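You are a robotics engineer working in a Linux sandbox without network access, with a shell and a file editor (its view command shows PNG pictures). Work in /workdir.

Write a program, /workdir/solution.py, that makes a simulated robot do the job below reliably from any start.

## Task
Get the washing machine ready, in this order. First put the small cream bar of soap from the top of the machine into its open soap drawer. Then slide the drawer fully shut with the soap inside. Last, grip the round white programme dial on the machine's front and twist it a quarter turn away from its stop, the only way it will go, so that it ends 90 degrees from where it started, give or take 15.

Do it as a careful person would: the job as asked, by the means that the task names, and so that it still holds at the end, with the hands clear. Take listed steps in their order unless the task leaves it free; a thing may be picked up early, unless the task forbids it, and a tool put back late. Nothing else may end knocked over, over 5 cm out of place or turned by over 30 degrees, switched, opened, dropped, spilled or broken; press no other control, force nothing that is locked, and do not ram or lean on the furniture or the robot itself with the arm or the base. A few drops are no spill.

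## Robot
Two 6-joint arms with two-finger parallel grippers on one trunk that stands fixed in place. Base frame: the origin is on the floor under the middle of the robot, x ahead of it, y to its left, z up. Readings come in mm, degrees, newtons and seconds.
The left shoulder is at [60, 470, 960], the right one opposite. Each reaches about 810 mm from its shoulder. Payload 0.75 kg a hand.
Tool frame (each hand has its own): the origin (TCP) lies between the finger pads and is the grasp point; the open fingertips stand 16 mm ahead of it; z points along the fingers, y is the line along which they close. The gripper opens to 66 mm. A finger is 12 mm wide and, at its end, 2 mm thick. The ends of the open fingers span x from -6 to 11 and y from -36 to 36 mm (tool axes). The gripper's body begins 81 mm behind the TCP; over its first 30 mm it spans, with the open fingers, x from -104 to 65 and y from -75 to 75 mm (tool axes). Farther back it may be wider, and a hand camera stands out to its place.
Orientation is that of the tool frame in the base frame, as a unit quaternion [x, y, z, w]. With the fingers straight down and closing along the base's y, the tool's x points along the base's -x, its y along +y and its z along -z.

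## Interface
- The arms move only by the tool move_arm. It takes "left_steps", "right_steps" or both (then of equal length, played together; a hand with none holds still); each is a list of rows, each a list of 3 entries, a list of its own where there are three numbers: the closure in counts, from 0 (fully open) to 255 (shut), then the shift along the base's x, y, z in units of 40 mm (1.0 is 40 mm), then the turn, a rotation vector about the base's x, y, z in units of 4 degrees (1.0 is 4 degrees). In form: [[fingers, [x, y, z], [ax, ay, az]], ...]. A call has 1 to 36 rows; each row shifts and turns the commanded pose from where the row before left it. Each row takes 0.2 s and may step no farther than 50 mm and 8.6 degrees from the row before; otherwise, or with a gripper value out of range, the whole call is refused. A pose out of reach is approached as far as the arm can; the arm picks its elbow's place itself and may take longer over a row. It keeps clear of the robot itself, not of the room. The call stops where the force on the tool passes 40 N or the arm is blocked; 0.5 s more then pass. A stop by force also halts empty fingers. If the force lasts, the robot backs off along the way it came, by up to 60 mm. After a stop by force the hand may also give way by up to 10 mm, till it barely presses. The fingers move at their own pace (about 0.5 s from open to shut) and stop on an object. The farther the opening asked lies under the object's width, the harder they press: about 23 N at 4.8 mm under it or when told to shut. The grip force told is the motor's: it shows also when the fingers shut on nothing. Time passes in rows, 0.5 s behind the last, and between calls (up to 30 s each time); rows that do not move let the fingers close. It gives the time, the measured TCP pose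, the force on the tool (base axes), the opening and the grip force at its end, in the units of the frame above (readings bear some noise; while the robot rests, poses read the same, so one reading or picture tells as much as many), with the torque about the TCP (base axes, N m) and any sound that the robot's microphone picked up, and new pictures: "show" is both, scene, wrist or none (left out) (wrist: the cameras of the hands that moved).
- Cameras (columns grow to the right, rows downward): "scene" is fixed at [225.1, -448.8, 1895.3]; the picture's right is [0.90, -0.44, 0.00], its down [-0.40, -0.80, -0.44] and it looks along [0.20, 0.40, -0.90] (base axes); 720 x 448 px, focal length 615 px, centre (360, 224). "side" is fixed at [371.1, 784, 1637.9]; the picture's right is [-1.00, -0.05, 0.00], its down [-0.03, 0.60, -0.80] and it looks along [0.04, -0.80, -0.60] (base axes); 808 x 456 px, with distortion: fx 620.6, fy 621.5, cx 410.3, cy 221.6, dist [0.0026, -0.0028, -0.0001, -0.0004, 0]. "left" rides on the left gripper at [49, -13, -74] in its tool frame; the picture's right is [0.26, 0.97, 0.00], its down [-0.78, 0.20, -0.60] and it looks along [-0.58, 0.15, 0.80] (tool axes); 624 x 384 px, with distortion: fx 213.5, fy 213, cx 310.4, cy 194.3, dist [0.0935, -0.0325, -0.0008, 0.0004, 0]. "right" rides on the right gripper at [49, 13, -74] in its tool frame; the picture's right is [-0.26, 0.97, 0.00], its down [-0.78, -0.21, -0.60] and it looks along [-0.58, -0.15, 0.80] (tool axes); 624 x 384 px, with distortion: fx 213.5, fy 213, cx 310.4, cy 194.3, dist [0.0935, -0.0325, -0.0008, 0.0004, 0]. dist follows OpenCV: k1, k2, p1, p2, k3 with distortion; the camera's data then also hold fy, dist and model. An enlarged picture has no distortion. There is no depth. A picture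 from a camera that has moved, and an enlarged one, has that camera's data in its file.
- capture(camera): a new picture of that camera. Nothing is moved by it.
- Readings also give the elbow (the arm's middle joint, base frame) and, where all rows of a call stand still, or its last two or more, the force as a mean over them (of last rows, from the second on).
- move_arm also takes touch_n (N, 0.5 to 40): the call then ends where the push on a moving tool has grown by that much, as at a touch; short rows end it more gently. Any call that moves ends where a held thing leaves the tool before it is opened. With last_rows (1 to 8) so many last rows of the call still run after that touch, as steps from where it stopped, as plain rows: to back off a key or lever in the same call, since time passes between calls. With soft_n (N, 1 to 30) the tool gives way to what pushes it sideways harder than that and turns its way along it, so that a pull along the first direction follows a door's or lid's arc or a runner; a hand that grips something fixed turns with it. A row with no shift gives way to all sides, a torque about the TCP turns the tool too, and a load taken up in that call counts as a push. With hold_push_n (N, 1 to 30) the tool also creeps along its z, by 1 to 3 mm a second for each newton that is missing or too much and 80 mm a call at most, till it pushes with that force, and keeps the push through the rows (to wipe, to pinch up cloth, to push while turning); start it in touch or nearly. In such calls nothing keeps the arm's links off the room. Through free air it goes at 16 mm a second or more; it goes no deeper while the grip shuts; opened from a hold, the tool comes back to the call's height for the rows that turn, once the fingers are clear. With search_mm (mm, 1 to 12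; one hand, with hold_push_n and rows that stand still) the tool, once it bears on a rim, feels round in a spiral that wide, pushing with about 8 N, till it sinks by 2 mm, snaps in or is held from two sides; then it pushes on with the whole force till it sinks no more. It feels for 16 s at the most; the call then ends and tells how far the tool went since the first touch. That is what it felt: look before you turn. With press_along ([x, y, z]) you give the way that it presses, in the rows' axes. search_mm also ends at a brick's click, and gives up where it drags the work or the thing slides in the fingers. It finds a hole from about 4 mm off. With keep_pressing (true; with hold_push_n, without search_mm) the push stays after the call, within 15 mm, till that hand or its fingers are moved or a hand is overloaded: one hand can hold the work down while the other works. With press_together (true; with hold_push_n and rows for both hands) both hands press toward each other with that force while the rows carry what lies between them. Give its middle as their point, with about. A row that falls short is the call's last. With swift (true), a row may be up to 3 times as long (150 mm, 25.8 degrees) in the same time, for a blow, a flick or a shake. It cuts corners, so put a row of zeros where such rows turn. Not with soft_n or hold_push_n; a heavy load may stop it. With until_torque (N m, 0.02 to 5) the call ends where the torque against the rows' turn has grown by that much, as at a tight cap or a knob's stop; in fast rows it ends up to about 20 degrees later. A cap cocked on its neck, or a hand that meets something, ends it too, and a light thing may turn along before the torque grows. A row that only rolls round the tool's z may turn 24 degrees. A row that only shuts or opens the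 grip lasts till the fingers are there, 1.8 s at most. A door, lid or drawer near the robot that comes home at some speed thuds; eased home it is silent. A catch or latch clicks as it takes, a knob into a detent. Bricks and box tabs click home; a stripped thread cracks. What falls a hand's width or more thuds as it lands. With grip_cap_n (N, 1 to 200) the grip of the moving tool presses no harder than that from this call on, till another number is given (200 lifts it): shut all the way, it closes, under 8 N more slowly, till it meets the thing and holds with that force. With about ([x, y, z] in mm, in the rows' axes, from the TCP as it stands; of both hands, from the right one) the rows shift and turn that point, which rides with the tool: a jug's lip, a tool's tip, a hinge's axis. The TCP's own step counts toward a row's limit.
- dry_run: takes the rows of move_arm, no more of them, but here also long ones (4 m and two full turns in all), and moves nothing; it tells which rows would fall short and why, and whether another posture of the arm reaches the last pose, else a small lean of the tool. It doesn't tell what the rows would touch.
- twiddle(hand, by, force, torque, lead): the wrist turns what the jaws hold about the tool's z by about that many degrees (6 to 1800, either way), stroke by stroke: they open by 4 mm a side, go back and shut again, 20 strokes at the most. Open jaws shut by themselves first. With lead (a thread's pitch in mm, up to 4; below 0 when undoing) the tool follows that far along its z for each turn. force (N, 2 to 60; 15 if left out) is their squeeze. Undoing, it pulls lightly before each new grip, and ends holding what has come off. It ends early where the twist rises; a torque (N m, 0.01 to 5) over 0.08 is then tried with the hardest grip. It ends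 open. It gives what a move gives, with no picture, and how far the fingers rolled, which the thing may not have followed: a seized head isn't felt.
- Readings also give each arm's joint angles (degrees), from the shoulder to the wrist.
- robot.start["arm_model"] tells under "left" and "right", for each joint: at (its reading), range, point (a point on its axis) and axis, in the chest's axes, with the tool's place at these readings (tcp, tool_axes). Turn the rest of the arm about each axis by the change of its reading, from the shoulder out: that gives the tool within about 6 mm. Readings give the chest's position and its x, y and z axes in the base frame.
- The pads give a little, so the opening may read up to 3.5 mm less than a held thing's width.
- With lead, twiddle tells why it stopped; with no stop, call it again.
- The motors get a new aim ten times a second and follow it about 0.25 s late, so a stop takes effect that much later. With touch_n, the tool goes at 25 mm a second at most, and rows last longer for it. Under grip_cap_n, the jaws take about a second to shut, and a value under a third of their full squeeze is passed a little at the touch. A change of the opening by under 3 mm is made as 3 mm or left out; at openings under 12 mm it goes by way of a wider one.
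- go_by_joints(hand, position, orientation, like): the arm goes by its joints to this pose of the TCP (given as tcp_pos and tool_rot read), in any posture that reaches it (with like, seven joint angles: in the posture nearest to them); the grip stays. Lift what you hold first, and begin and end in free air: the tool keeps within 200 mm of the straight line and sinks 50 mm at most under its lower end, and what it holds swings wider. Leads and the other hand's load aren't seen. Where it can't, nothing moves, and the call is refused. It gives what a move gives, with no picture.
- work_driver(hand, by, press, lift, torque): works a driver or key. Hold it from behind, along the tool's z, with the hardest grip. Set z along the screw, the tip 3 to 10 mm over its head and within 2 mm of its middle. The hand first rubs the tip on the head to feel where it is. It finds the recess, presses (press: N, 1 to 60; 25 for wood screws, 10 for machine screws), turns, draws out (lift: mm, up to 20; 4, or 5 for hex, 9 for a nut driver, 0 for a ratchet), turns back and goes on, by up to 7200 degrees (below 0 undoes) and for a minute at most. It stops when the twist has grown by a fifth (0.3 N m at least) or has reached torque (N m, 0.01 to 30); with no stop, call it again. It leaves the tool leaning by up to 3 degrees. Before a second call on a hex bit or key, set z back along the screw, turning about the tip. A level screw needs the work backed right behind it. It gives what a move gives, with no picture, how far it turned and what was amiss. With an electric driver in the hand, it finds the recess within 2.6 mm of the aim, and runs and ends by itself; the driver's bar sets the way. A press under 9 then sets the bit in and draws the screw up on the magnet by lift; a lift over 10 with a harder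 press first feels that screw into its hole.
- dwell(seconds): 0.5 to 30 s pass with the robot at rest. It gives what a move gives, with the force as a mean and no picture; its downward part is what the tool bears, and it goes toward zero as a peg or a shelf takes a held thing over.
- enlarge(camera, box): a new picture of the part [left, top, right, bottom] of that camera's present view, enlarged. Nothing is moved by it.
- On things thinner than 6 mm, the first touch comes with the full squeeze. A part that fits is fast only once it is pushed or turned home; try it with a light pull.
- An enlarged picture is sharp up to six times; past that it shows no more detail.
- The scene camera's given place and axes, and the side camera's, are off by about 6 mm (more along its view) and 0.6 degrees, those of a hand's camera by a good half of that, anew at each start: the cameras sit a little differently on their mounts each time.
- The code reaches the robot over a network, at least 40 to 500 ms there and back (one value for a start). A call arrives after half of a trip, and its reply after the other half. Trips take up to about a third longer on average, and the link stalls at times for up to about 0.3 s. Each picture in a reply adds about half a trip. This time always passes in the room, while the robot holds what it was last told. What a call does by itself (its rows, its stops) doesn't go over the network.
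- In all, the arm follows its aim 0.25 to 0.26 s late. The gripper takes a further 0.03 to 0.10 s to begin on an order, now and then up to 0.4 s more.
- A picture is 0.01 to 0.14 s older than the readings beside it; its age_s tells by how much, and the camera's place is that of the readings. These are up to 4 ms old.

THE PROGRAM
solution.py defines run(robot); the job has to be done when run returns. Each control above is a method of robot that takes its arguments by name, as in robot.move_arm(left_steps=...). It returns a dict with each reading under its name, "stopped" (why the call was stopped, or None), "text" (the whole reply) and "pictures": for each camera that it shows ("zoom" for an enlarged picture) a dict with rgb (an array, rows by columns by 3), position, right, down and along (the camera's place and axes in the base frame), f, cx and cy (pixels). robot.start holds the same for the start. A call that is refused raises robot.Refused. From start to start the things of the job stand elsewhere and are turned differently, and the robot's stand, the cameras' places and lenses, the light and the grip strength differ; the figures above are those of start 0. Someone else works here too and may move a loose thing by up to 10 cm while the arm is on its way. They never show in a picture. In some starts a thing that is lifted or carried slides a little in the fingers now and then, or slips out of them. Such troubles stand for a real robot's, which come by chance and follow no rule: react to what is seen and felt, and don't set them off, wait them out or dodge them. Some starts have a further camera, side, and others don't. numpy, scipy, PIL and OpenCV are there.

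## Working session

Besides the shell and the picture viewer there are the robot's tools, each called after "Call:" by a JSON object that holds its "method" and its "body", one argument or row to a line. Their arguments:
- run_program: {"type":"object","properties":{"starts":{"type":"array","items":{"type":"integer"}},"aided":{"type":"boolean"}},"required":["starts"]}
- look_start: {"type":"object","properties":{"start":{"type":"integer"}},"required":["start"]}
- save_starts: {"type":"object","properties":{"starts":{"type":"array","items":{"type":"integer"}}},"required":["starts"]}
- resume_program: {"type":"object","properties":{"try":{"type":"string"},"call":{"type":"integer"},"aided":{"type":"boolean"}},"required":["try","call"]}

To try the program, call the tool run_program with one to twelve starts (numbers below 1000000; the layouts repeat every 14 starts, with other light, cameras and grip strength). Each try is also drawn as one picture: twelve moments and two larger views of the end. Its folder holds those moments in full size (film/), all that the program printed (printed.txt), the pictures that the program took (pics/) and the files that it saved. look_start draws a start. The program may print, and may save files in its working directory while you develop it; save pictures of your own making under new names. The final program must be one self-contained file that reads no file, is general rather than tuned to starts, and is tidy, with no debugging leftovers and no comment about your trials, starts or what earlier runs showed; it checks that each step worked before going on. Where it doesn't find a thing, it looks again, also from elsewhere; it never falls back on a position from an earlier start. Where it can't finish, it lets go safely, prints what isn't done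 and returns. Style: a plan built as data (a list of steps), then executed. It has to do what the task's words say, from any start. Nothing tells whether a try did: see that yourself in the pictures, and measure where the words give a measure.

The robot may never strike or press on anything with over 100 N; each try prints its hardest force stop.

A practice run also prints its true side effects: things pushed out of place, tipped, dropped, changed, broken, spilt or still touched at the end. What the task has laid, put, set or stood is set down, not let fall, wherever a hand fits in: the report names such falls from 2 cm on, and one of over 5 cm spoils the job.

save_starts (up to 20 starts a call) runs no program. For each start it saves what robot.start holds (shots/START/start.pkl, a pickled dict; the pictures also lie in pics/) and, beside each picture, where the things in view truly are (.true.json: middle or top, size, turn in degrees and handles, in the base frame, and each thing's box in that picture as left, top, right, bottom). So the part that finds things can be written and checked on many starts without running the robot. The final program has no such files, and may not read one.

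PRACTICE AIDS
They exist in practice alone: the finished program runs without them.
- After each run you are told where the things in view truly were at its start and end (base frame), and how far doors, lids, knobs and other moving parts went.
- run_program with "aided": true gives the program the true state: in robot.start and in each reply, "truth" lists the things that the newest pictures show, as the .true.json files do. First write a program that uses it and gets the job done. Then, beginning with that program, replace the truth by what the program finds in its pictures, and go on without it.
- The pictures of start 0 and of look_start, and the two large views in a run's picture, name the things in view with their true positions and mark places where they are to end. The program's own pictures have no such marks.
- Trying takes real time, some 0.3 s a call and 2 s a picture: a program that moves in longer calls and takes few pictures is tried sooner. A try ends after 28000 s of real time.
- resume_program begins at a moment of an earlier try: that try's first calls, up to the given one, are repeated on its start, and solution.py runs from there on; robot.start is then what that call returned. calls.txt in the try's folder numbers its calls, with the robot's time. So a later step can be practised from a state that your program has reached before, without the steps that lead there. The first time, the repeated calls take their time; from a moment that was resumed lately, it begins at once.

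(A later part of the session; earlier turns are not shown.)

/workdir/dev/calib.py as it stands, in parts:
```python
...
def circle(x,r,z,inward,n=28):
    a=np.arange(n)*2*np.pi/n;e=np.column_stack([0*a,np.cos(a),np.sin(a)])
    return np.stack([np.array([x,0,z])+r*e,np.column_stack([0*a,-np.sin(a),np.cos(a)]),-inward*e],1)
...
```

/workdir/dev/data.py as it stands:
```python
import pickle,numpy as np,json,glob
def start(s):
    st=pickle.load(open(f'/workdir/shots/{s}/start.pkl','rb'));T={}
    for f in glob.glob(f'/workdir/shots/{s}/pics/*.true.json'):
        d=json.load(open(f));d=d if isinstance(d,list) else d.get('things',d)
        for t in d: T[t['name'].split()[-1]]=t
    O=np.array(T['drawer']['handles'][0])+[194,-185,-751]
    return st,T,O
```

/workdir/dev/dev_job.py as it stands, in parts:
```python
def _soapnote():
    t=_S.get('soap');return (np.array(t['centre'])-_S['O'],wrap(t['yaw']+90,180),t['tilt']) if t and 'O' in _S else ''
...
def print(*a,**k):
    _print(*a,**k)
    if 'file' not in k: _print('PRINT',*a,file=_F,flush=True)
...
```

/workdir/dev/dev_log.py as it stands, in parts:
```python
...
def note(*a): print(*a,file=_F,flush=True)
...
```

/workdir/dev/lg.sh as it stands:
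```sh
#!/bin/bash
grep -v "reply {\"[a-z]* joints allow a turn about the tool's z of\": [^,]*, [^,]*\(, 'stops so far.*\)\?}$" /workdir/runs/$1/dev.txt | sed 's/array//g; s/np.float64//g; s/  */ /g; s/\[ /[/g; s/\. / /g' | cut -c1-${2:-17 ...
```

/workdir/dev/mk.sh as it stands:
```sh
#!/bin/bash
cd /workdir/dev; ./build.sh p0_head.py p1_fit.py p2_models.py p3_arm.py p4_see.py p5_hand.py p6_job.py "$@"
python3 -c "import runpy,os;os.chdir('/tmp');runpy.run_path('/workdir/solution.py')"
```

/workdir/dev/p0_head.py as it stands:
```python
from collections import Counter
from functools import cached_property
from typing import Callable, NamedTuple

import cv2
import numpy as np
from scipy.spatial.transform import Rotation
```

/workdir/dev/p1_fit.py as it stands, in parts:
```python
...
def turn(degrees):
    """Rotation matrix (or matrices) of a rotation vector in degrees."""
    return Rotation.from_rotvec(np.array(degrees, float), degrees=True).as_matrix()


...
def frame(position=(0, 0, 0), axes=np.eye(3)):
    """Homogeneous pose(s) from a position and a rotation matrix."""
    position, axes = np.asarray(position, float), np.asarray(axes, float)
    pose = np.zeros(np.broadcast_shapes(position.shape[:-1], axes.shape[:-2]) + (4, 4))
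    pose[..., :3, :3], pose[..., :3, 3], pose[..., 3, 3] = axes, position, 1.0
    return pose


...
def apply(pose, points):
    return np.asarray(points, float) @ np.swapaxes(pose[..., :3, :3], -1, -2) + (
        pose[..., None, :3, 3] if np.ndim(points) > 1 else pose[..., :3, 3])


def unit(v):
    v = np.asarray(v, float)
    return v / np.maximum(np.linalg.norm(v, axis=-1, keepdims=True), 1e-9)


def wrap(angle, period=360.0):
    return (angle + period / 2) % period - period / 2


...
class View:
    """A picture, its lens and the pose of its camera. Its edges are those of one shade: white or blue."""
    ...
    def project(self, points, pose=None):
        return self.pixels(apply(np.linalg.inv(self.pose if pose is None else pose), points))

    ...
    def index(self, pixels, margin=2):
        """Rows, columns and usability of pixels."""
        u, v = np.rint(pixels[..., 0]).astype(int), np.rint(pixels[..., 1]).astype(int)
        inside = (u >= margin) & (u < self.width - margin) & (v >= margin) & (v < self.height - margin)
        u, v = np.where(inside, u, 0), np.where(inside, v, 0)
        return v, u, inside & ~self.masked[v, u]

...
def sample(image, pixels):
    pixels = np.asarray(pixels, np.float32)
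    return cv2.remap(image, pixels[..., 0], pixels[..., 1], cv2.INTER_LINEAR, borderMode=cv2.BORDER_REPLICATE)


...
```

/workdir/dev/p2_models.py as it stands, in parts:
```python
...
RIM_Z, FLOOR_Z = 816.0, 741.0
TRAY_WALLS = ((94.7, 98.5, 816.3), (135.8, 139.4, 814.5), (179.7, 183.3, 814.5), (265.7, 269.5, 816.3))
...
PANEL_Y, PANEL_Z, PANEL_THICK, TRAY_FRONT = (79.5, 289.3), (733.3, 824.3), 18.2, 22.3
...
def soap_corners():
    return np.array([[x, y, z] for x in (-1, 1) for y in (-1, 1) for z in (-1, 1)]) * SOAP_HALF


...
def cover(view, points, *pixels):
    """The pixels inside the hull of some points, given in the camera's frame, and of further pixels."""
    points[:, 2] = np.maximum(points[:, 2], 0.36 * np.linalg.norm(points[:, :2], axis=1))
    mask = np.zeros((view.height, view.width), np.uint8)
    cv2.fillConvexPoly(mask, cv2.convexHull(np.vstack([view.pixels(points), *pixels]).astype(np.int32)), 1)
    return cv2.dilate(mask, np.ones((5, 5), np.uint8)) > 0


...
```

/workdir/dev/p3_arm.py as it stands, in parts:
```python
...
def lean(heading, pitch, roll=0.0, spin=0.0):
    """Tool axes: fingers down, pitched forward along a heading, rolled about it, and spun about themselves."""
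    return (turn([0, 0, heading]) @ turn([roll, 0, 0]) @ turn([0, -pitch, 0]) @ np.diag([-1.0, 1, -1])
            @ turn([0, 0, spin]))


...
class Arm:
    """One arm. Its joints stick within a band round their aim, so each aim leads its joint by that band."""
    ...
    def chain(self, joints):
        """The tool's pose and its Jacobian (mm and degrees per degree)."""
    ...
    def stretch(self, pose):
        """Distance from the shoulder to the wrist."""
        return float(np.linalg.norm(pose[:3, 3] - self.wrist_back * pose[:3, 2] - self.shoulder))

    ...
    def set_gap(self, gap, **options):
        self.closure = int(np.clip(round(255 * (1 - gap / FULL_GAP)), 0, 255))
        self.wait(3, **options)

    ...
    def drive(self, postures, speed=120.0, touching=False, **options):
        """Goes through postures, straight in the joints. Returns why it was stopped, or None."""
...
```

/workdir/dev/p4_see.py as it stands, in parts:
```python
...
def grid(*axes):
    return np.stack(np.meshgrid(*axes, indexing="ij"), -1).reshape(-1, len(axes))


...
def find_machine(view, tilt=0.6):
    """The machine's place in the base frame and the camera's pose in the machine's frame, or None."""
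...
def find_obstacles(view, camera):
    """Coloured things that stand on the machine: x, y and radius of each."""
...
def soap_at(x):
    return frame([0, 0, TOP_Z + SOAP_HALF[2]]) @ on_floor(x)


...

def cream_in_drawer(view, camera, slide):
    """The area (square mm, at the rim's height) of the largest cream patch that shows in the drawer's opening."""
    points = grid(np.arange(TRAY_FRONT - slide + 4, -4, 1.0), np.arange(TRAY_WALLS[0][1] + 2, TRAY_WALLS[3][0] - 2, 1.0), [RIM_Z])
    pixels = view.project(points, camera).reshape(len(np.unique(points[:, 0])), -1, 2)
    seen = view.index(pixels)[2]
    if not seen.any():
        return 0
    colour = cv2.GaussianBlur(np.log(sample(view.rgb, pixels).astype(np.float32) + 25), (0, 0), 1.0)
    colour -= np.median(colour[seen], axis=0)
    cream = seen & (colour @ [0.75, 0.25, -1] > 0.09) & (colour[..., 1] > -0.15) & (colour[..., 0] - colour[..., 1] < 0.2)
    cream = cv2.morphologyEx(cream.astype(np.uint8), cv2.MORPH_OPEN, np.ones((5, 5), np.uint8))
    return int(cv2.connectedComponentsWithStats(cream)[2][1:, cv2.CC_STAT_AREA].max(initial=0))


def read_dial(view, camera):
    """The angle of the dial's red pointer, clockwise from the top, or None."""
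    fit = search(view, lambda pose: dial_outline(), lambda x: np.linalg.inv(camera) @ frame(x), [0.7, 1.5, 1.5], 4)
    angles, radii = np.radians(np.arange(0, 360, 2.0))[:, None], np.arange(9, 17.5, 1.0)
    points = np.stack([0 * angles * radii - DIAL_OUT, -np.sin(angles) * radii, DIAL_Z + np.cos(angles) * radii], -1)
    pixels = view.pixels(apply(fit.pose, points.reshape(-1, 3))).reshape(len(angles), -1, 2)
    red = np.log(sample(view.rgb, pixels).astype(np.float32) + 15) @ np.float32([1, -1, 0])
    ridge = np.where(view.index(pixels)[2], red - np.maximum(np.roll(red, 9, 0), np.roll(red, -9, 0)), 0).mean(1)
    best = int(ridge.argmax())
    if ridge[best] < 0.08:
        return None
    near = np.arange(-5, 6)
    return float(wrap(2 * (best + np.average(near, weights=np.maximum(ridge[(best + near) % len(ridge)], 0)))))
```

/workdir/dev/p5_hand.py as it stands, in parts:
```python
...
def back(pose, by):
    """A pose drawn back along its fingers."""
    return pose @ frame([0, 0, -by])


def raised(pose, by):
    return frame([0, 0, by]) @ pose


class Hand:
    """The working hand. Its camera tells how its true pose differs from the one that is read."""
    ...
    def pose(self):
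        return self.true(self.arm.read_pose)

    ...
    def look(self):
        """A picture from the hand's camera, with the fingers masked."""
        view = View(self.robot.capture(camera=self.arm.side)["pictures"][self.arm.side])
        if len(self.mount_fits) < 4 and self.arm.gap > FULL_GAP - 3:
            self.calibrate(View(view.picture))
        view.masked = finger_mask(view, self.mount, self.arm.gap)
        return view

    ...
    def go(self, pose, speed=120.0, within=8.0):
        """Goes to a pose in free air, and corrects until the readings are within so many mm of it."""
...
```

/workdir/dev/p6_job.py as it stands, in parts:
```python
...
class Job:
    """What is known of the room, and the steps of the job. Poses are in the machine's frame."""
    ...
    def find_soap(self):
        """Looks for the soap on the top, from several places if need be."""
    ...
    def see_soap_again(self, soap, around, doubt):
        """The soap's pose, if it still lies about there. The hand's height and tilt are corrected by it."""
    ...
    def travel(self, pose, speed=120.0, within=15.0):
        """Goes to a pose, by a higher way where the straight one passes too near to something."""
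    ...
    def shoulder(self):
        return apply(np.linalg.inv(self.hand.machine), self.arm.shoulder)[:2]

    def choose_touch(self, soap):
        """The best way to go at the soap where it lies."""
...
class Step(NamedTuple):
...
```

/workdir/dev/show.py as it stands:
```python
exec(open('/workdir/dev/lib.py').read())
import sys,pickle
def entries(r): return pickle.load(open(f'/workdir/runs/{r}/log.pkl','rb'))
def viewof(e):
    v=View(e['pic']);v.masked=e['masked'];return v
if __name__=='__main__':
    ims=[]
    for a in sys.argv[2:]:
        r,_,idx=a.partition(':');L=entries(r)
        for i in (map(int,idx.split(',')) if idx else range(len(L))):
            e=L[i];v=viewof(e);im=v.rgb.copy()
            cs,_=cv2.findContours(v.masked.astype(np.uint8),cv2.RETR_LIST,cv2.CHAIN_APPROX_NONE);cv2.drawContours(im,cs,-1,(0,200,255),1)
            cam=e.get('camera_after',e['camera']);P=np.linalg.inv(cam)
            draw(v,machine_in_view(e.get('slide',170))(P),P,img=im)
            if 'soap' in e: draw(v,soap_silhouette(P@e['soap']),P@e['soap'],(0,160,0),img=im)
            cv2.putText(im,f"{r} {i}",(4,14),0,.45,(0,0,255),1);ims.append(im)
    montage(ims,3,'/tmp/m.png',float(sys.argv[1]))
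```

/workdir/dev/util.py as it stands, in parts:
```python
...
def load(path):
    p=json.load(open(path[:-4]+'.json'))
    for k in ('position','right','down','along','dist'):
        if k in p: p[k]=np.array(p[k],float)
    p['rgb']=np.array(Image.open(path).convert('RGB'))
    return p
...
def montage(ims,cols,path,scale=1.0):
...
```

View /tmp/m.png

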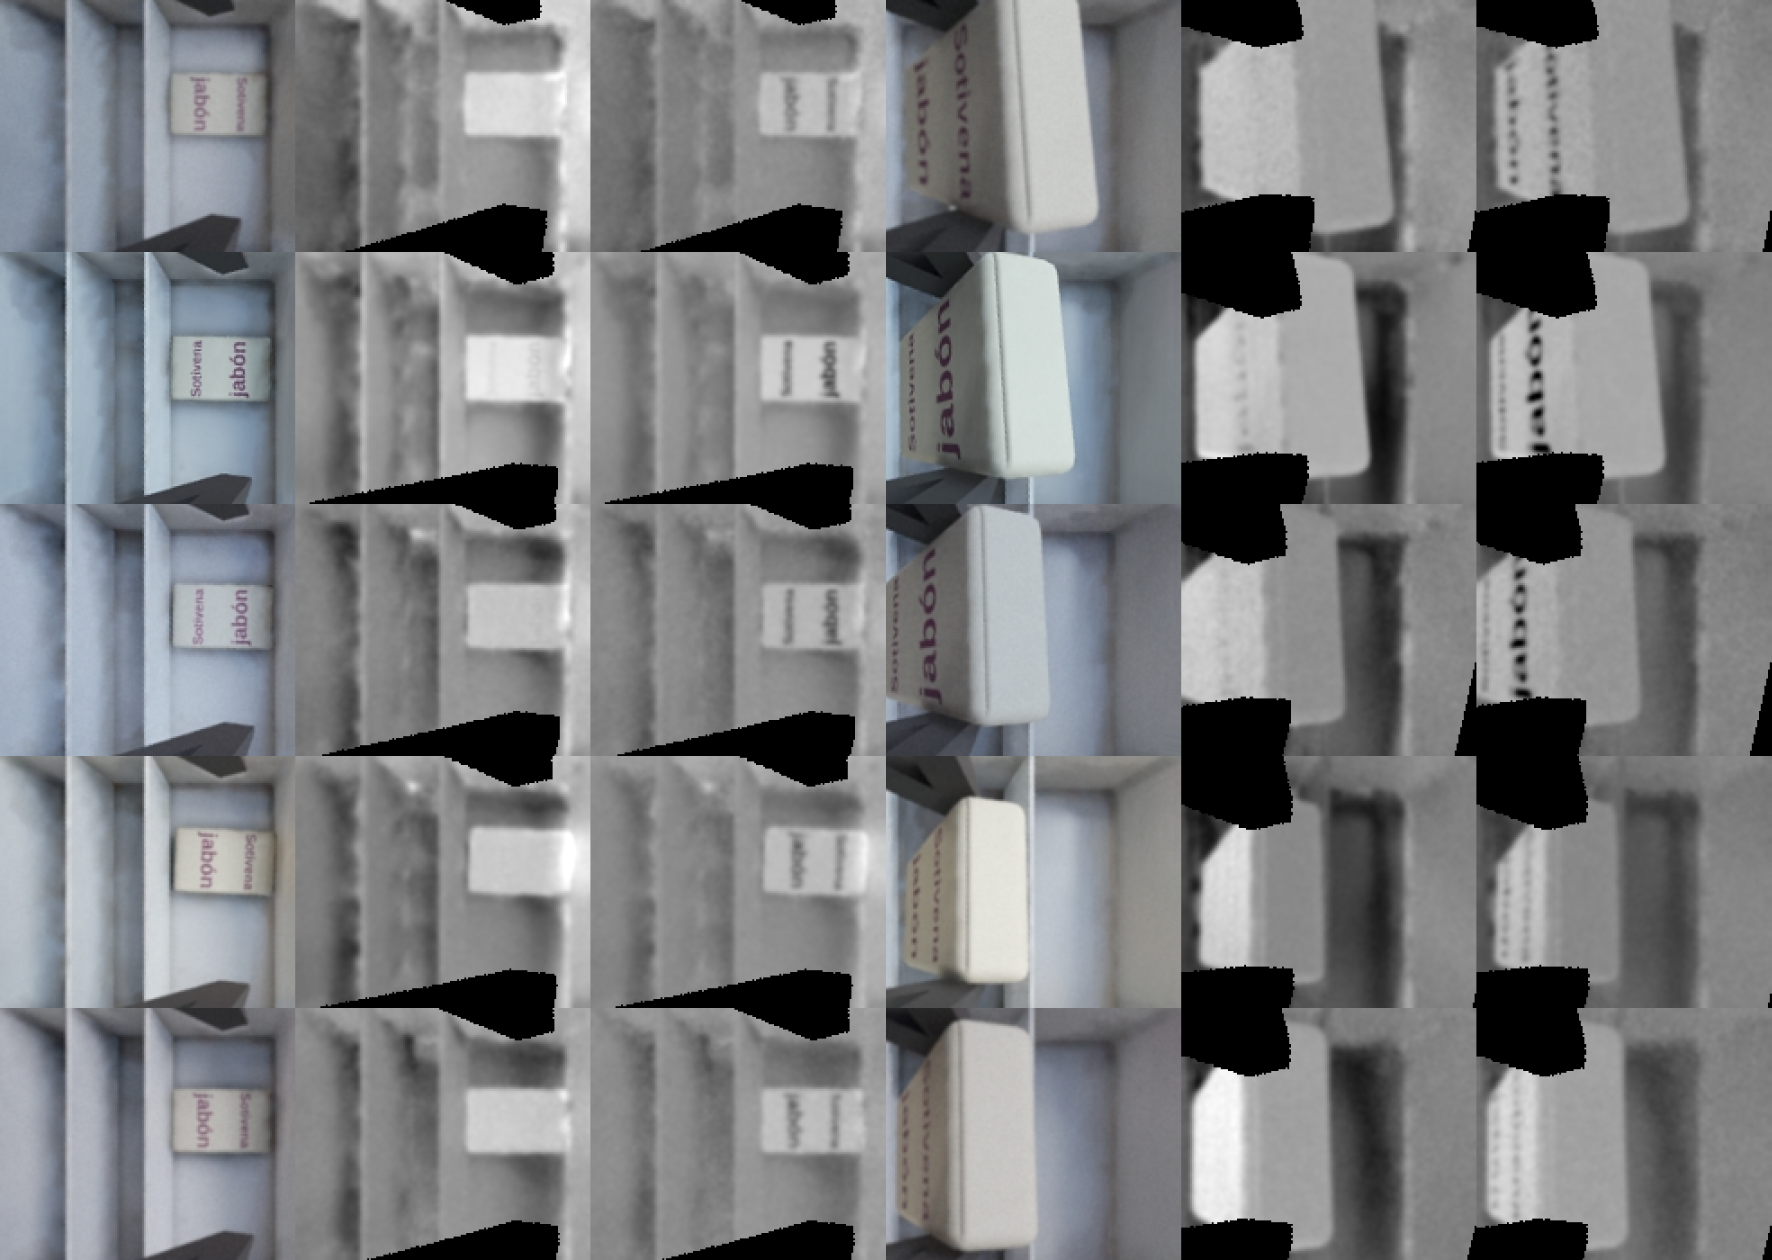

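```bash
cd /workdir/dev; python3 - <<'E'
s=open('p4_see.py').read()
a=s.index('def cream_in_drawer');b=s.index('def read_dial')
s=s[:a]+'''def cream_in_drawer(view, camera, slide):
    """The area (square mm, at the rim's height) of the largest patch that is yellower than the tray along its length."""
    xs, ys = np.arange(TRAY_FRONT - slide + 20, -8, 1.0), np.arange(TRAY_WALLS[0][1] + 2, TRAY_WALLS[3][0] - 2, 1.0)
    if len(xs) < 60:
        return 0
    pixels = view.project(grid(xs, ys, [RIM_Z]), camera).reshape(len(xs), len(ys), 2)
    seen = view.index(pixels)[2]
    yellow = cv2.GaussianBlur(np.log(sample(view.rgb, pixels).astype(np.float32) + 25) @ np.float32([0.75, 0.25, -1]), (0, 0), 1.2)
    plain = np.percentile(np.where(seen, yellow, 9), 20, axis=0)
    cream = cv2.morphologyEx((seen & (yellow - plain > 0.075)).astype(np.uint8), cv2.MORPH_OPEN, np.ones((9, 9), np.uint8))
    return int(cv2.connectedComponentsWithStats(cream)[2][1:, cv2.CC_STAT_AREA].max(initial=0))


'''+s[b:]
open('p4_see.py','w').write(s)
E
cat > t10.py <<'E'
exec(open('show.py').read().split("if __name__")[0])
import sys
for r in sys.argv[1:]:
    for i,e in enumerate(entries(r)):
        if e['tag'].startswith(('soap_in_drawer','stow_soap')):
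            v=viewof(e);cam=e['camera_after'];a=cream_in_drawer(v,cam,e['slide'])
            O=np.array(entries(r)[0]['truth']['drawer']['handles'][0])+[194,-185,-751]
            c=np.array(e['truth']['soap']['centre'])-O
            v.masked=v.masked|cover(v,apply(np.linalg.inv(cam),c+soap_corners()[:,[1,0,2]]*1.1))
            print(r,i,a,'without soap',cream_in_drawer(v,cam,e['slide']))
E
python3 t10.py 011_start3 011_start5 011_start6 010_start4 010_start2
cat > t11.py <<'E'
for _f in ('p0_head.py','p1_fit.py','p2_models.py','p3_arm.py','p4_see.py'): exec(open('/workdir/dev/'+_f).read())
from data import *
class R: pass
r=R();r.start=start(0)[0];A=Arm(r,'right');print(A.points,A.wrist_back,A.range, np.linalg.norm(A.points[2]-A.points[1]),np.linalg.norm(A.points[4]-A.points[2]))
for q3 in (0,10,15,20,25,30,35,40): print(q3,A.stretch(A.chain(np.array([0,40,q3,0,50,0.]))[0]))
E
python3 t11.py
```

```text
011_start3 8 1666 without soap 0
011_start5 8 1914 without soap 0
011_start6 8 1769 without soap 0
010_start4 7 1976 without soap 0
010_start2 7 1866 without soap 0
[[  59.9 -469.8  911.9]
 [  59.9 -469.8  959.9]
 [ 105.7 -527.4 1256.8]
 [ 230.  -683.6 1270. ]
 [ 292.1 -761.7 1276.6]
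 [ 289.5 -758.6 1171.9]] 199.74436162254983 [[-175.  175.]
 [-104.   70.]
 [   2.  178.]
 [-175.  175.]
 [-105.  126.]
 [-175.  175.]] 305.8839812739464 300.05581147513203
0 602.9234866489518
10 605.7834289236343
15 605.4846656254103
20 604.033439374279
25 601.4325134686669
30 597.6868403843741
35 592.8035523786846
40 586.7919479608275
```

```bash
cd /workdir/dev; cat > harness.py <<'E'
for _f in ('p0_head.py','p1_fit.py','p2_models.py','p3_arm.py','p4_see.py','p5_hand.py','p6_job.py'): exec(open('/workdir/dev/'+_f).read())
from data import *
np.set_printoptions(precision=1,suppress=True,linewidth=200)
class R: pass
def mkjob(s):
    st,T,O=start(s);r=R();r.start=st;j=Job(r);j.hand=Hand(r,j.arm,frame(O));j.slide=170
    j.obstacles=np.array([[*(np.array(t['centre'])-O)[:2],42] for k,t in T.items() if k=='cup']).reshape(-1,3)
    soap=np.r_[(np.array(T['soap']['centre'])-O)[:2],wrap(T['soap']['yaw']+90,180)]
    return j,soap,O
E
cat > t12.py <<'E'
exec(open('harness.py').read())
from collections import Counter
rng=np.random.default_rng(1);tot=Counter()
for s in range(14):
    j,soap,O=mkjob(s);c=Counter();bad=[]
    def kind(x):
        try: return j.choose_touch(soap_at(x)).kind
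        except Trouble: return 'none'
    k0=kind(soap)
    n=0
    while n<30:
        a=rng.uniform(0,2*np.pi);x=soap+np.r_[rng.uniform(55,100)*np.array([np.cos(a),np.sin(a)]),rng.uniform(-15,15)]
        if x[0]<45 or (len(j.obstacles) and np.linalg.norm(j.obstacles[:,:2]-x[:2],axis=1).min()<95): continue
        n+=1;k=kind(x);c[k]+=1
        w=x[:2]-j.shoulder()
        if k=='none': bad.append((int(np.linalg.norm(w)),int(wrap(x[2]-np.degrees(np.arctan2(w[1],w[0])),180))))
    w=soap[:2]-j.shoulder()
    print(s,soap,'d %.0f rel %.0f'%(np.linalg.norm(w),wrap(soap[2]-np.degrees(np.arctan2(w[1],w[0])),180)),k0,dict(c),bad);tot+=c
print(tot)
E
time python3 t12.py
```

```text
0 [157. -37.  62.] d 678 rel 39 take {'take': 12, 'none': 8, 'swing': 4, 'fetch': 6} [(731, 40), (764, 41), (749, 44), (756, 38), (762, 49), (759, 40), (728, 41), (761, 52)]
1 [250. -30.  -8.] d 721 rel -30 take {'take': 15, 'none': 9, 'fetch': 6} [(783, -31), (801, -35), (781, -35), (787, -22), (782, -38), (797, -18), (781, -33), (773, -42), (788, -28)]
2 [ 85. -72. -46.] d 628 rel -63 take {'take': 9, 'swing': 19, 'fetch': 2} []
3 [ 110. -118.   30.] d 606 rel 12 take {'take': 30} []
4 [ 114. -101.   79.] d 568 rel 58 take {'take': 30} []
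5 [168. -19.  56.] d 650 rel 30 take {'take': 26, 'fetch': 2, 'none': 1, 'swing': 1} [(745, 36)]
6 [95. 62. 34.] d 629 rel -2 take {'take': 24, 'none': 6} [(714, 3), (704, -7), (704, -13), (708, 6), (722, 7), (724, -11)]
7 [179. -82.   9.] d 683 rel -10 take {'take': 17, 'none': 2, 'fetch': 11} [(764, -21), (771, -17)]
8 [ 147. -167.   74.] d 580 rel 60 take {'swing': 5, 'take': 25} []
9 [117.  -3.  53.] d 657 rel 26 take {'take': 29, 'fetch': 1} []
10 [  86. -131.  -51.] d 579 rel -68 take {'take': 24, 'swing': 6} []
11 [ 133. -123.   75.] d 565 rel 62 take {'take': 29, 'swing': 1} []
12 [ 93. -16.   0.] d 608 rel -23 take {'take': 30} []
13 [88. 39. 68.] d 652 rel 36 take {'take': 23, 'fetch': 5, 'none': 1, 'swing': 1} [(728, 41)]
Counter({'take': 323, 'swing': 37, 'fetch': 33, 'none': 27})
real	0m12.110s
user	0m12.118s
sys	0m0.106s
```

```bash
cd /workdir/dev; cat > x3.py <<'E'

def exp_draw(job):
    hand=job.hand
    for depth,twist_by in ((3,0),(7,25),(12,-25)):
        soap=job.find_soap()
        w=soap[:2,3]-job.shoulder();heading=np.degrees(np.arctan2(w[1],w[0]))
        def at(soap,z=0): return frame(soap[:3,3]+[0,0,10+z],lean(heading,55))@frame([-8,0,-16])
        job.travel(raised(back(at(soap),60),20),120,6)
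        try: soap=job.see_soap_again(soap,45,(10,3))
        except Trouble: continue
        job.arm.set_gap(18)
        hand.go(at(soap,8),40,3)
        hand.drive([at(soap,-depth)],20,touching=True)
        note('  before',hand.pose[:3,3],at(soap)[:3,3],_soapnote())
        c=soap[:3,3]
        poses=[frame(c-np.r_[unit(w),0]*40*k,turn([0,0,twist_by*k]))@frame(-c)@at(soap,-depth) for k in np.linspace(.2,1,5)]
        hand.drive(poses,40,touching=True)
        hand.go(raised(hand.pose,50),80,20)
        job.arm.set_gap(66);hand.look()
        note('  after',_soapnote(),'expected',c-np.r_[unit(w),0]*40,twist_by)
    job.clear=True
PLAN=[PLAN[0],Step('exp',exp_draw,lambda j:j.clear,1)]
E
./mk.sh dev_log.py dev_job.py x3.py && echo ok
```

```text
ok
```

Call:
{"method": "run_program", "body": {
  "starts": [1,7],
  "aided": true
}}

```text
start 1: the program ran to its end; ended at 98 s after 40 calls; force stops 0; side effects: none; picture: runs/012_start1/film.png
truly, at the start (base frame, mm): guest soap middle [726.0, -195.0, 860.0], turned 82.0 degrees; washing machine soap drawer middle [387.0, 15.0, 770.0], slid to 170.0 (shut 0.0, open 200.0); washing machine program dial middle [466.0, -165.0, 776.0], turned to 0.0 degrees (shut 0.0, open 315.0); washing machine power button middle [474.0, -320.0, 760.0], slid to -0.0 (shut 0.0, open 2.0); washing machine start button middle [474.0, -425.0, 760.0], slid to -0.0 (shut 0.0, open 2.0); washing powder cup middle [635.0, 81.0, 905.0], turned -90.0 degrees
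truly, at the end (base frame, mm): guest soap middle [726.0, -195.0, 860.0], turned 82.0 degrees; washing machine soap drawer middle [387.0, 15.0, 770.0], slid to 170.0 (shut 0.0, open 200.0); washing machine program dial middle [466.0, -165.0, 776.0], turned to 0.0 degrees (shut 0.0, open 315.0); fabric softener bottle middle [855.0, -350.0, 975.0], turned -90.0 degrees; washing powder cup middle [635.0, 81.0, 905.0], turned -90.0 degrees; washing machine power button middle [474.0, -320.0, 760.0], slid to -0.0 (shut 0.0, open 2.0); washing machine start button middle [474.0, -425.0, 760.0], slid to -0.0 (shut 0.0, open 2.0)
truly, parts that move: washing machine soap drawer slides from 0 (shut) to 200 (open) mm: 170 at the start, 170 to 170 on the way, 170 at the end; washing machine program dial turns from 0 (shut) to 315 (open) degrees: 0 at the start, 0 to 0 on the way, 0 at the end; washing machine power button slides from 0 (shut) to 2 (open) mm: -0 at the start, -0 to -0 on the way, -0 at the end; washing machine start button slides from 0 (shut) to 2 (open) mm: -0 at the start, -0 to -0 on the way, -0 at the end
The soap is in the drawer, the drawer is shut and the dial is turned.

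start 7: the program ran to its end; ended at 89 s after 40 calls; force stops 0; side effects: none; picture: runs/012_start7/film.png
truly, at the start (base frame, mm): guest soap middle [705.0, -247.0, 860.0], turned -81.0 degrees; washing machine soap drawer middle [437.0, 15.0, 770.0], slid to 170.0 (shut 0.0, open 200.0); washing machine program dial middle [516.0, -165.0, 776.0], turned to 0.0 degrees (shut 0.0, open 315.0); washing machine power button middle [524.0, -320.0, 760.0], slid to -0.0 (shut 0.0, open 2.0); washing machine start button middle [524.0, -425.0, 760.0], slid to -0.0 (shut 0.0, open 2.0); washing powder cup middle [685.0, 78.0, 905.0], turned -90.0 degrees
truly, at the end (base frame, mm): guest soap middle [704.0, -247.0, 860.0], turned -81.0 degrees; washing machine soap drawer middle [437.0, 15.0, 770.0], slid to 170.0 (shut 0.0, open 200.0); washing machine program dial middle [516.0, -165.0, 776.0], turned to 0.0 degrees (shut 0.0, open 315.0); fabric softener bottle middle [905.0, -350.0, 975.0], turned -90.0 degrees; washing machine start button middle [524.0, -425.0, 760.0], slid to -0.0 (shut 0.0, open 2.0); washing powder cup middle [685.0, 78.0, 905.0], turned -90.0 degrees
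truly, parts that move: washing machine soap drawer slides from 0 (shut) to 200 (open) mm: 170 at the start, 170 to 170 on the way, 170 at the end; washing machine program dial turns from 0 (shut) to 315 (open) degrees: 0 at the start, 0 to 0 on the way, 0 at the end; washing machine power button slides from 0 (shut) to 2 (open) mm: -0 at the start, -0 to -0 on the way, -0 at the end; washing machine start button slides from 0 (shut) to 2 (open) mm: -0 at the start, -0 to -0 on the way, -0 at the end
The soap is in the drawer, the drawer is shut and the dial is turned.
```

```bash
cd /workdir/dev; for s in 1 7; do ./lg.sh 012_start$s 150 | grep -v "^look\|locate" ; done
```

```text
== find the washing machine
 find_slide ((170.0), (0.7180057497925642))
 obstacles [[168.0, 239.0, 42.0], [381.0, -170.0, 42.0]]
== exp
 drive [-60 -30 1020.] err [1.5 4.9 -8.7] 0.8 deg q [41 14 82 -7 72 27.] F [-11 -10 -4.] st 495 t 16.3 
 spot (([254.3, -30.8]), (-8.4), ([0.3, -0 , -0.2])) lastfit 0.89 n 69 true (([250., -30., 860.]), -8.0, 0)
 drive [201.2 -53.2 940.1] err [-1.8 -4.2 -2 ] 0.3 deg q [21 36 76 8 15 -12.] F [-18 -5 2.] st 515 t 22.7 
 spot (([251.1, -22.2]), (-8.2), ([5.2, 0.6, -0.1])) lastfit 0.98 n 59 true (([250., -30., 860.]), -8.0, 0)
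 drive [243.3 -25.5 893.7] err [-1.2 0.5 -2.5] 0.5 deg q [23 51 58 -1 18 -3.] F [-23 -12 2.] st 558 t 28.8 
 drive [243.3 -25.5 882.7] err [1.5 1.8 7.1] 0.8 deg q [23 52 57 1 17 -4.] F [-18 -7 5.] st 557 t 30.6 
 before [244.7 -23.7 889.8] [243.3 -25.5 885.7] (([250., -30., 860.]), -8.0, 0)
 drive [206.4 -41.1 882.7] err [1.7 1.7 7 ] 0.5 deg q [23 44 73 1 9 -4.] F [22 9 -4.] st 517 t 33.3 
 drive [208.1 -39.5 939.7] err [0.6 0.9 1.9] 0.2 deg q [23 39 70 1 16 -4.] F [0 0 -8.] st 525 t 35.3 
 after (([250., -30., 860.]), -8.0, 0) expected [214.3 -37.8 860 ] 0
 drive [-60 -30 1020.] err [5.6 -4.4 4.6] 2.9 deg q [41 10 86 -10 72 27.] F [15 11 2.] st 481 t 41.0 
 spot (([254.5, -30.4]), (-8.3), ([0.3, 0 , -0.2])) lastfit 0.90 n 69 true (([250., -30., 860.]), -8.0, 0)
 drive [201.4 -52.9 940.1] err [0.2 2.9 -6.9] 0.8 deg q [22 38 74 6 16 -10.] F [-18 -7 2.] st 515 t 47.3 
 drive [201.4 -52.9 940.1] err [-1.8 -0 -1.9] 0.5 deg q [21 36 75 7 15 -10.] F [23 8 -4.] st 515 t 48.8 
 spot (([251.2, -22.4]), (-8.1), ([5.9, 0.6, 0 ])) lastfit 0.98 n 59 true (([250., -30., 860.]), -8.0, 0)
 drive [243.4 -25.8 893.7] err [-1.5 -2.7 -0.3] 0.5 deg q [22 51 58 -0 18 -3.] F [-24 -11 1.] st 557 t 55.3 
 drive [243.4 -25.8 893.7] err [-0.3 0.1 -1.8] 0.1 deg q [23 52 57 0 18 -3.] F [-22 -9 3.] st 557 t 56.8 
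 drive [243.4 -25.8 878.7] err [2.6 2.4 11.4] 1.3 deg q [23 52 57 1 16 -4.] F [-6 -3 9.] st 556 t 58.8 
 before [245.9 -23.3 890.2] [243.4 -25.8 885.7] (([250., -30., 860.]), -8.0, 0)
 drive [208.7 -44.4 878.7] err [3.1 1.5 12.5] 0.8 deg q [15 48 64 56 32 -75.] F [8 3 0.] st 540 t 63.1 
 drive [211.8 -42.8 941.3] err [2.6 -0.8 -2.1] 0.8 deg q [15 45 60 46 37 -64.] F [-1 1 -9.] st 549 t 65.1 
 after (([250., -30., 860.]), -8.0, 0) expected [214.4 -38 860 ] 25
 drive [-60 -30 1020.] err [-1.5 2.6 8.1] 1.4 deg q [41 10 86 -8 72 25.] F [14 10 2.] st 480 t 71.7 
 spot (([255.3, -30.7]), (-8.4), ([0.5, 0 , -0.3])) lastfit 0.91 n 69 true (([250., -30., 860.]), -8.0, 0)
 drive [202.2 -53.1 940.1] err [-1.6 0.1 -9.9] 0.8 deg q [21 37 75 7 15 -11.] F [-18 -6 3.] st 516 t 77.8 
 drive [202.2 -53.1 940.1] err [-0.1 -0.2 -1.3] 0.4 deg q [21 37 74 6 16 -9.] F [0 0 -10.] st 516 t 79.3 
 spot (([251.5, -22.5]), (-8.0), ([5 , 0.8, -0.3])) lastfit 0.98 n 57 true (([250., -30., 860.]), -8.0, 0)
 drive [243.7 -25.8 893.7] err [-2.3 -1.1 -2.2] 0.3 deg q [23 51 58 -1 17 -3.] F [-23 -11 2.] st 559 t 85.6 
 drive [243.7 -25.8 893.7] err [-0.1 2.1 0.1] 0.4 deg q [23 52 56 1 19 -4.] F [-25 -10 2.] st 559 t 87.0 
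 drive [243.7 -25.8 873.7] err [2.8 2.1 15.8] 1.7 deg q [22 52 57 2 16 -6.] F [2 2 10.] st 557 t 89.3 
 before [246.5 -23.7 889.5] [243.7 -25.8 885.7] (([250., -30., 860.]), -8.0, 0)
 drive [206.2 -37.8 873.7] err [3.2 2.5 19.7] 2.6 deg q [30 47 68 -64 28 77.] F [13 6 -1.] st 536 t 93.6 
 drive [209.4 -35.3 943.4] err [-0.1 3.4 1.3] 0.8 deg q [30 43 65 -55 31 66.] F [2 0 -9.] st 540 t 95.6 
 after (([250., -30., 860.]), -8.0, 0) expected [214.7 -38.1 860 ] -25
PRINT The soap is in the drawer, the drawer is shut and the dial is turned.
== find the washing machine
 find_slide ((170.0), (0.6015993323366768))
 obstacles [[159.0, 246.0, 42.0]]
== exp
 drive [-60 -30 1020.] err [-1.9 0.8 -8.8] 1.1 deg q [36 18 76 -6 74 22.] F [-14 -10 -4.] st 514 t 15.2 
 spot (([185.2, -82.8]), (8.7), ([1.1, -0.1, -0.4])) lastfit 0.88 n 74 true (([179., -82., 860.]), 9.0, 0)
 drive [130.5 -101.1 940.1] err [-1.6 -3.6 -4.3] 0.7 deg q [18 30 87 -0 11 -0.] F [2 2 5.] st 480 t 20.8 
 spot (([182., -78.]), (9.8), ([3.4, -0.5, -1 ])) lastfit 0.96 n 48 true (([179., -82., 860.]), 9.0, 0)
 drive [173.9 -80.7 893.7] err [-0.1 1.8 -1.8] 0.2 deg q [19 43 72 -0 12 0.] F [-19 -7 2.] st 522 t 26.0 
 drive [173.9 -80.7 882.7] err [0.8 -1.7 3.5] 0.6 deg q [19 44 73 1 11 -1.] F [2 2 6.] st 521 t 27.6 
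 before [174.7 -82.5 886.3] [173.9 -80.7 885.7] (([179., -82., 860.]), 9.0, 0)
 drive [136 -93.5 882.7] err [1 -0.4 4.3] 0.8 deg q [19 36 86 -4 4 3.] F [19 7 -5.] st 481 t 30.0 
 drive [137 -93.8 937.1] err [0.9 1.4 5.8] 0.7 deg q [19 31 84 1 12 -2.] F [1 -1 -8.] st 488 t 31.9 
 after (([178., -82., 860.]), 9.0, 0) expected [144.1 -90.7 860 ] 0
 drive [-60 -30 1020.] err [6.6 -7.9 5.6] 3.7 deg q [35 19 73 -7 77 24.] F [2 -1 -8.] st 518 t 37.4 
 spot (([184.7, -83 ]), (8.9), ([0.4, -0 , -0.2])) lastfit 0.93 n 74 true (([178., -82., 860.]), 9.0, 0)
 drive [130 -101.4 940.1] err [-3.5 -1.8 -10.4] 0.8 deg q [18 31 85 2 13 -2.] F [3 0 6.] st 487 t 43.1 
 drive [130 -101.4 940.1] err [1.4 1.4 4.4] 0.4 deg q [19 30 84 -2 14 1.] F [0 -1 -8.] st 487 t 44.3 
 spot (([177.4, -78.4]), (9.5), ([4 , -0.1, -0.3])) lastfit 0.97 n 44 true (([178., -82., 860.]), 9.0, 0)
 drive [169.3 -81.1 893.7] err [-0.3 -0.4 -3.3] 0.1 deg q [19 43 72 -1 13 1.] F [-18 -7 2.] st 523 t 49.9 
 drive [169.3 -81.1 893.7] err [-1.3 0.7 0.1] 0.5 deg q [19 43 72 0 14 -0.] F [-0 1 -8.] st 523 t 51.1 
 drive [169.3 -81.1 878.7] err [1.1 1.3 6.8] 0.6 deg q [19 44 72 0 12 -0.] F [-5 -0 8.] st 522 t 53.0 
 before [170.4 -79.9 885.6] [169.3 -81.1 885.7] (([178., -82., 860.]), 9.0, 0)
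 drive [133.3 -97 878.7] err [2.8 -0.3 11.1] 1.4 deg q [10 40 79 65 29 -83.] F [10 3 -1.] st 503 t 57.5 
 drive [136.1 -97.3 939.9] err [0.2 1.3 3 ] 0.5 deg q [10 36 76 55 34 -72.] F [1 2 -9.] st 510 t 59.4 
 after (([178., -82., 860.]), 9.0, 0) expected [139.5 -91.2 860 ] 25
 drive [-60 -30 1020.] err [1.5 0.8 5.9] 0.9 deg q [35 20 71 -4 78 20.] F [4 2 -5.] st 524 t 65.2 
 spot (([183.6, -83 ]), (8.8), ([0.2, -0 , -0 ])) lastfit 0.93 n 74 true (([178., -82., 860.]), 9.0, 0)
 drive [128.9 -101.4 940.1] err [-3.1 -0.6 -7.8] 0.7 deg q [18 30 86 2 13 -3.] F [2 2 5.] st 486 t 70.5 
 drive [128.9 -101.4 940.1] err [1 -1.1 1.3] 0.4 deg q [18 30 84 0 14 -1.] F [2 0 -7.] st 486 t 71.7 
 spot (([177.9, -78 ]), (9.3), ([3.7, -0.2, -0.6])) lastfit 0.93 n 44 true (([178., -82., 860.]), 9.0, 0)
 drive [169.8 -80.7 893.7] err [-2.6 0.8 -4.2] 0.4 deg q [19 43 72 -0 14 0.] F [-17 -7 3.] st 524 t 77.3 
 drive [169.8 -80.7 893.7] err [1 -1.2 0.3] 0.3 deg q [19 43 71 -1 14 1.] F [-15 -4 -0.] st 524 t 78.5 
 drive [169.8 -80.7 873.7] err [3.4 -0.1 11.7] 1.4 deg q [19 44 72 -1 11 1.] F [3 1 10.] st 522 t 80.7 
 before [173.2 -80.7 885.4] [169.8 -80.7 885.7] (([178., -82., 860.]), 9.0, 0)
 drive [131.5 -89.8 873.7] err [2.4 2.1 16.2] 2.0 deg q [27 40 79 -66 29 84.] F [2 1 2.] st 504 t 85.1 
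 drive [133.9 -87.6 939.9] err [0.4 1.6 2.5] 0.5 deg q [27 36 77 -56 32 72.] F [-0 -1 -8.] st 510 t 86.9 
 after (([178., -82., 860.]), 9.0, 0) expected [140 -90.7 860 ] -25
PRINT The soap is in the drawer, the drawer is shut and the dial is turned.
```

```bash
cd /workdir/dev; cat > t13.py <<'E'
exec(open('show.py').read().split("if __name__")[0])
ims=[]
for r in ('011_start1','011_start3','011_start5','011_start6','010_start4','010_start2','012_start7'):
    L=entries(r);e=L[0];v=viewof(e);O=np.array(e['truth']['drawer']['handles'][0])+[194,-185,-751]
    c=e['truth']['cup'];print(r,find_obstacles(v,e['camera_after']).round().tolist(),'true',np.array(c['centre'])-O,c['size'],[ (k,np.array(t['centre'])-O,t.get('size')) for k,t in L[-1]['truth'].items() if k in('bottle','box')])
    ims.append(v.rgb)
montage(ims,3,'/tmp/m.png',0.9)
E
python3 t13.py
```

```text
011_start1 [] true [159. 246. 905.] [76.0, 72.0, 110.0] [('bottle', array([ 379., -185.,  975.]), [80.0, 80.0, 250.0])]
011_start3 [[376.0, -168.0, 42.0]] true [ 31. 175. 905.] [76.0, 72.0, 110.0] [('bottle', array([ 379., -185.,  975.]), [80.0, 80.0, 250.0])]
011_start5 [[394.0, -171.0, 42.0]] true [159. 237. 905.] [76.0, 72.0, 110.0] [('bottle', array([ 379., -185.,  975.]), [80.0, 80.0, 250.0])]
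011_start6 [[378.0, -169.0, 42.0]] true [ 53. 175. 905.] [76.0, 72.0, 110.0] [('bottle', array([ 379., -185.,  975.]), [80.0, 80.0, 250.0])]
010_start4 [[397.0, -170.0, 42.0]] true [ 49. 175. 905.] [76.0, 72.0, 110.0] [('bottle', array([ 379., -185.,  975.]), [80.0, 80.0, 250.0])]
010_start2 [[399.0, -170.0, 42.0]] true [159. 220. 905.] [76.0, 72.0, 110.0] [('bottle', array([ 379., -185.,  975.]), [80.0, 80.0, 250.0])]
012_start7 [[386.0, -171.0, 42.0]] true [159. 243. 905.] [76.0, 72.0, 110.0] [('bottle', array([ 379., -185.,  975.]), [80.0, 80.0, 250.0])]
```

View /tmp/m.png

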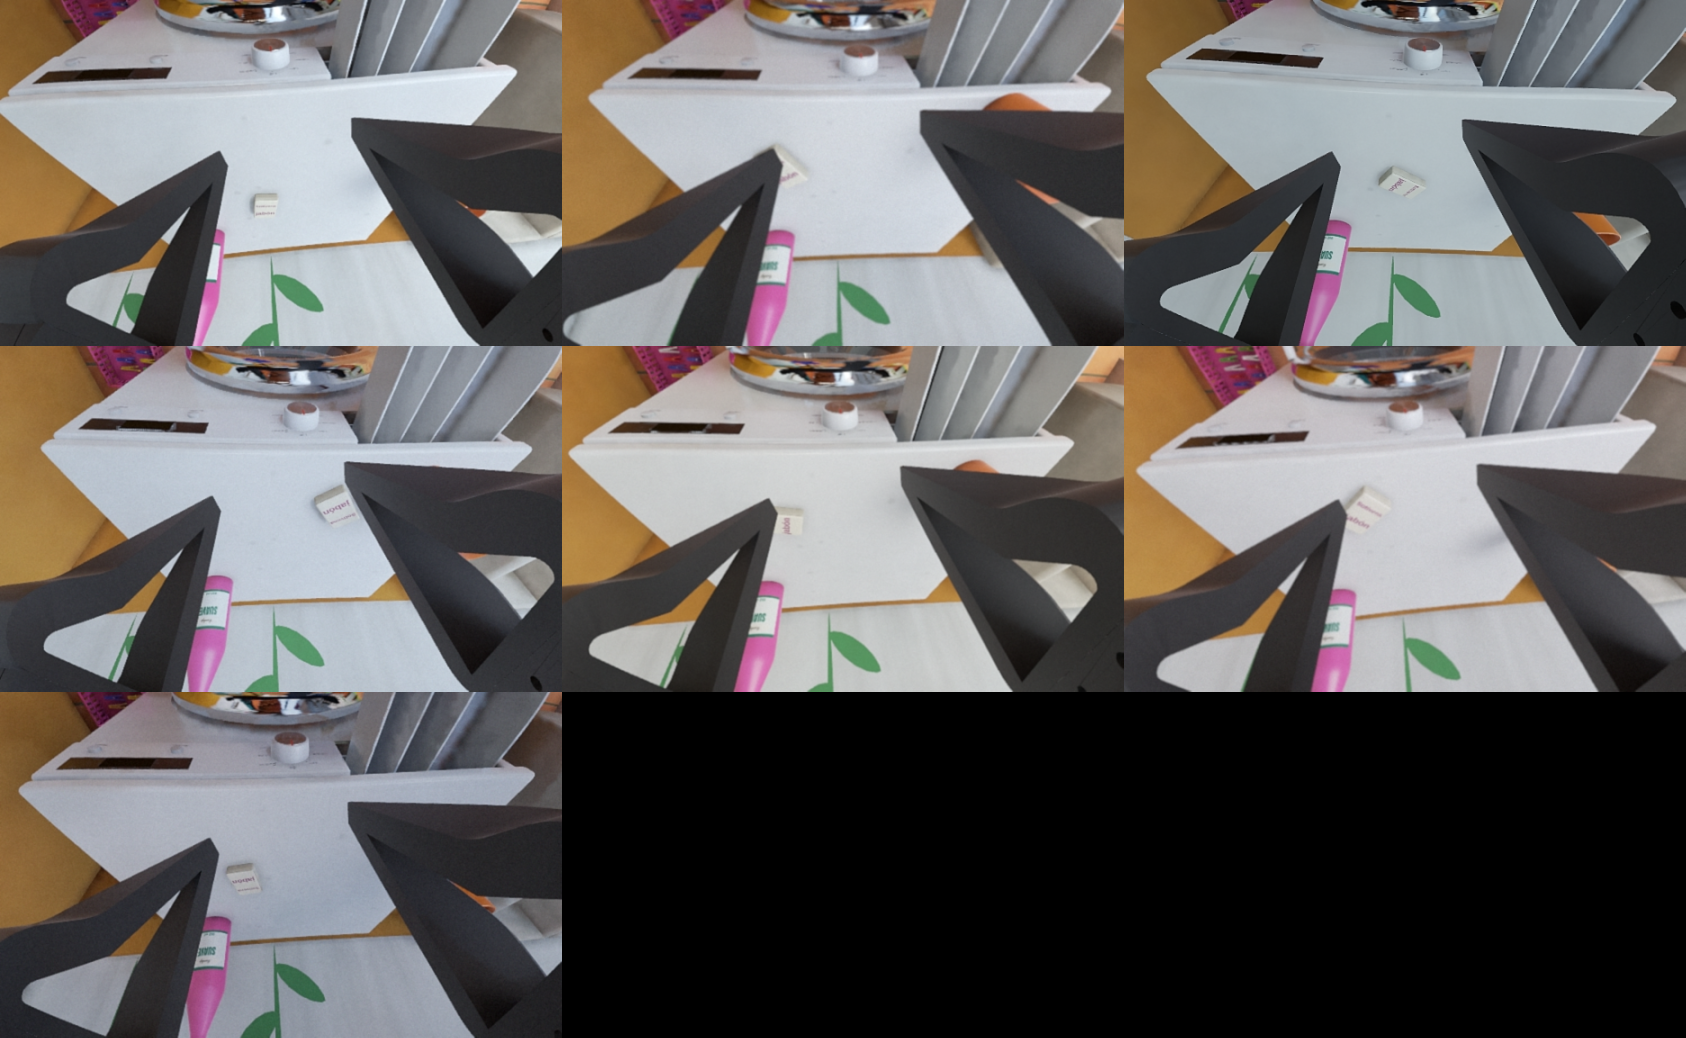

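```bash
cd /workdir/dev; cat > t14.py <<'E'
exec(open('lib.py').read())
import os
C=pickle.load(open('scenecams.pkl','rb')) if os.path.exists('scenecams.pkl') else {}
ims=[]
for s in range(20):
    st,T,O=start(s);v=View(st['pictures']['scene'])
    if s not in C: C[s]=find_machine(v)
    cam=C[s][1];ob=find_obstacles(v,cam);c=np.array(T['cup']['centre'])-O
    k=np.linalg.norm(ob[:,:2]-c[:2],axis=1).argmin() if len(ob) else None
    print(s,c[:2],'err',None if k is None else ob[k,:2]-c[:2],ob.round().tolist(),cam[:3,3])
    im=v.rgb.copy()
    for z,r in ((850,27),(960,36)):
        a=np.linspace(0,6.28,24);
        for u in v.project(np.c_[c[0]+r*np.cos(a),c[1]+r*np.sin(a),0*a+z],cam): cv2.circle(im,tuple(np.rint(u).astype(int)),0,(0,255,255),-1)
    if k is not None: cv2.circle(im,tuple(np.rint(v.project(np.r_[ob[k,:2],850],cam)).astype(int)),2,(0,0,255),-1)
    u=np.rint(v.project(c,cam)).astype(int);im=np.pad(im,((60,60),(60,60),(0,0)));ims.append(cv2.resize(im[u[1]:u[1]+120,u[0]:u[0]+120],None,fx=3,fy=3))
pickle.dump(C,open('scenecams.pkl','wb'));montage(ims,5,'/tmp/m.png',1)
E
python3 t14.py
```

```text
0 [159. 217.] err [2.4 4.2] [[161.0, 221.0, 42.0], [352.0, -186.0, 42.0], [449.0, -172.0, 42.0]] [-301.1 -281.2 1896.4]
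1 [159. 246.] err [10.3 -7.4] [[169.0, 239.0, 42.0], [380.0, -170.0, 42.0]] [ -42.6  351.3 1779.7]Traceback (most recent call last):
  File "/workdir/dev/t14.py", line 8, in <module>
    cam=C[s][1];ob=find_obstacles(v,cam);c=np.array(T['cup']['centre'])-O
                                                    ~^^^^^^^
KeyError: 'cup'
```

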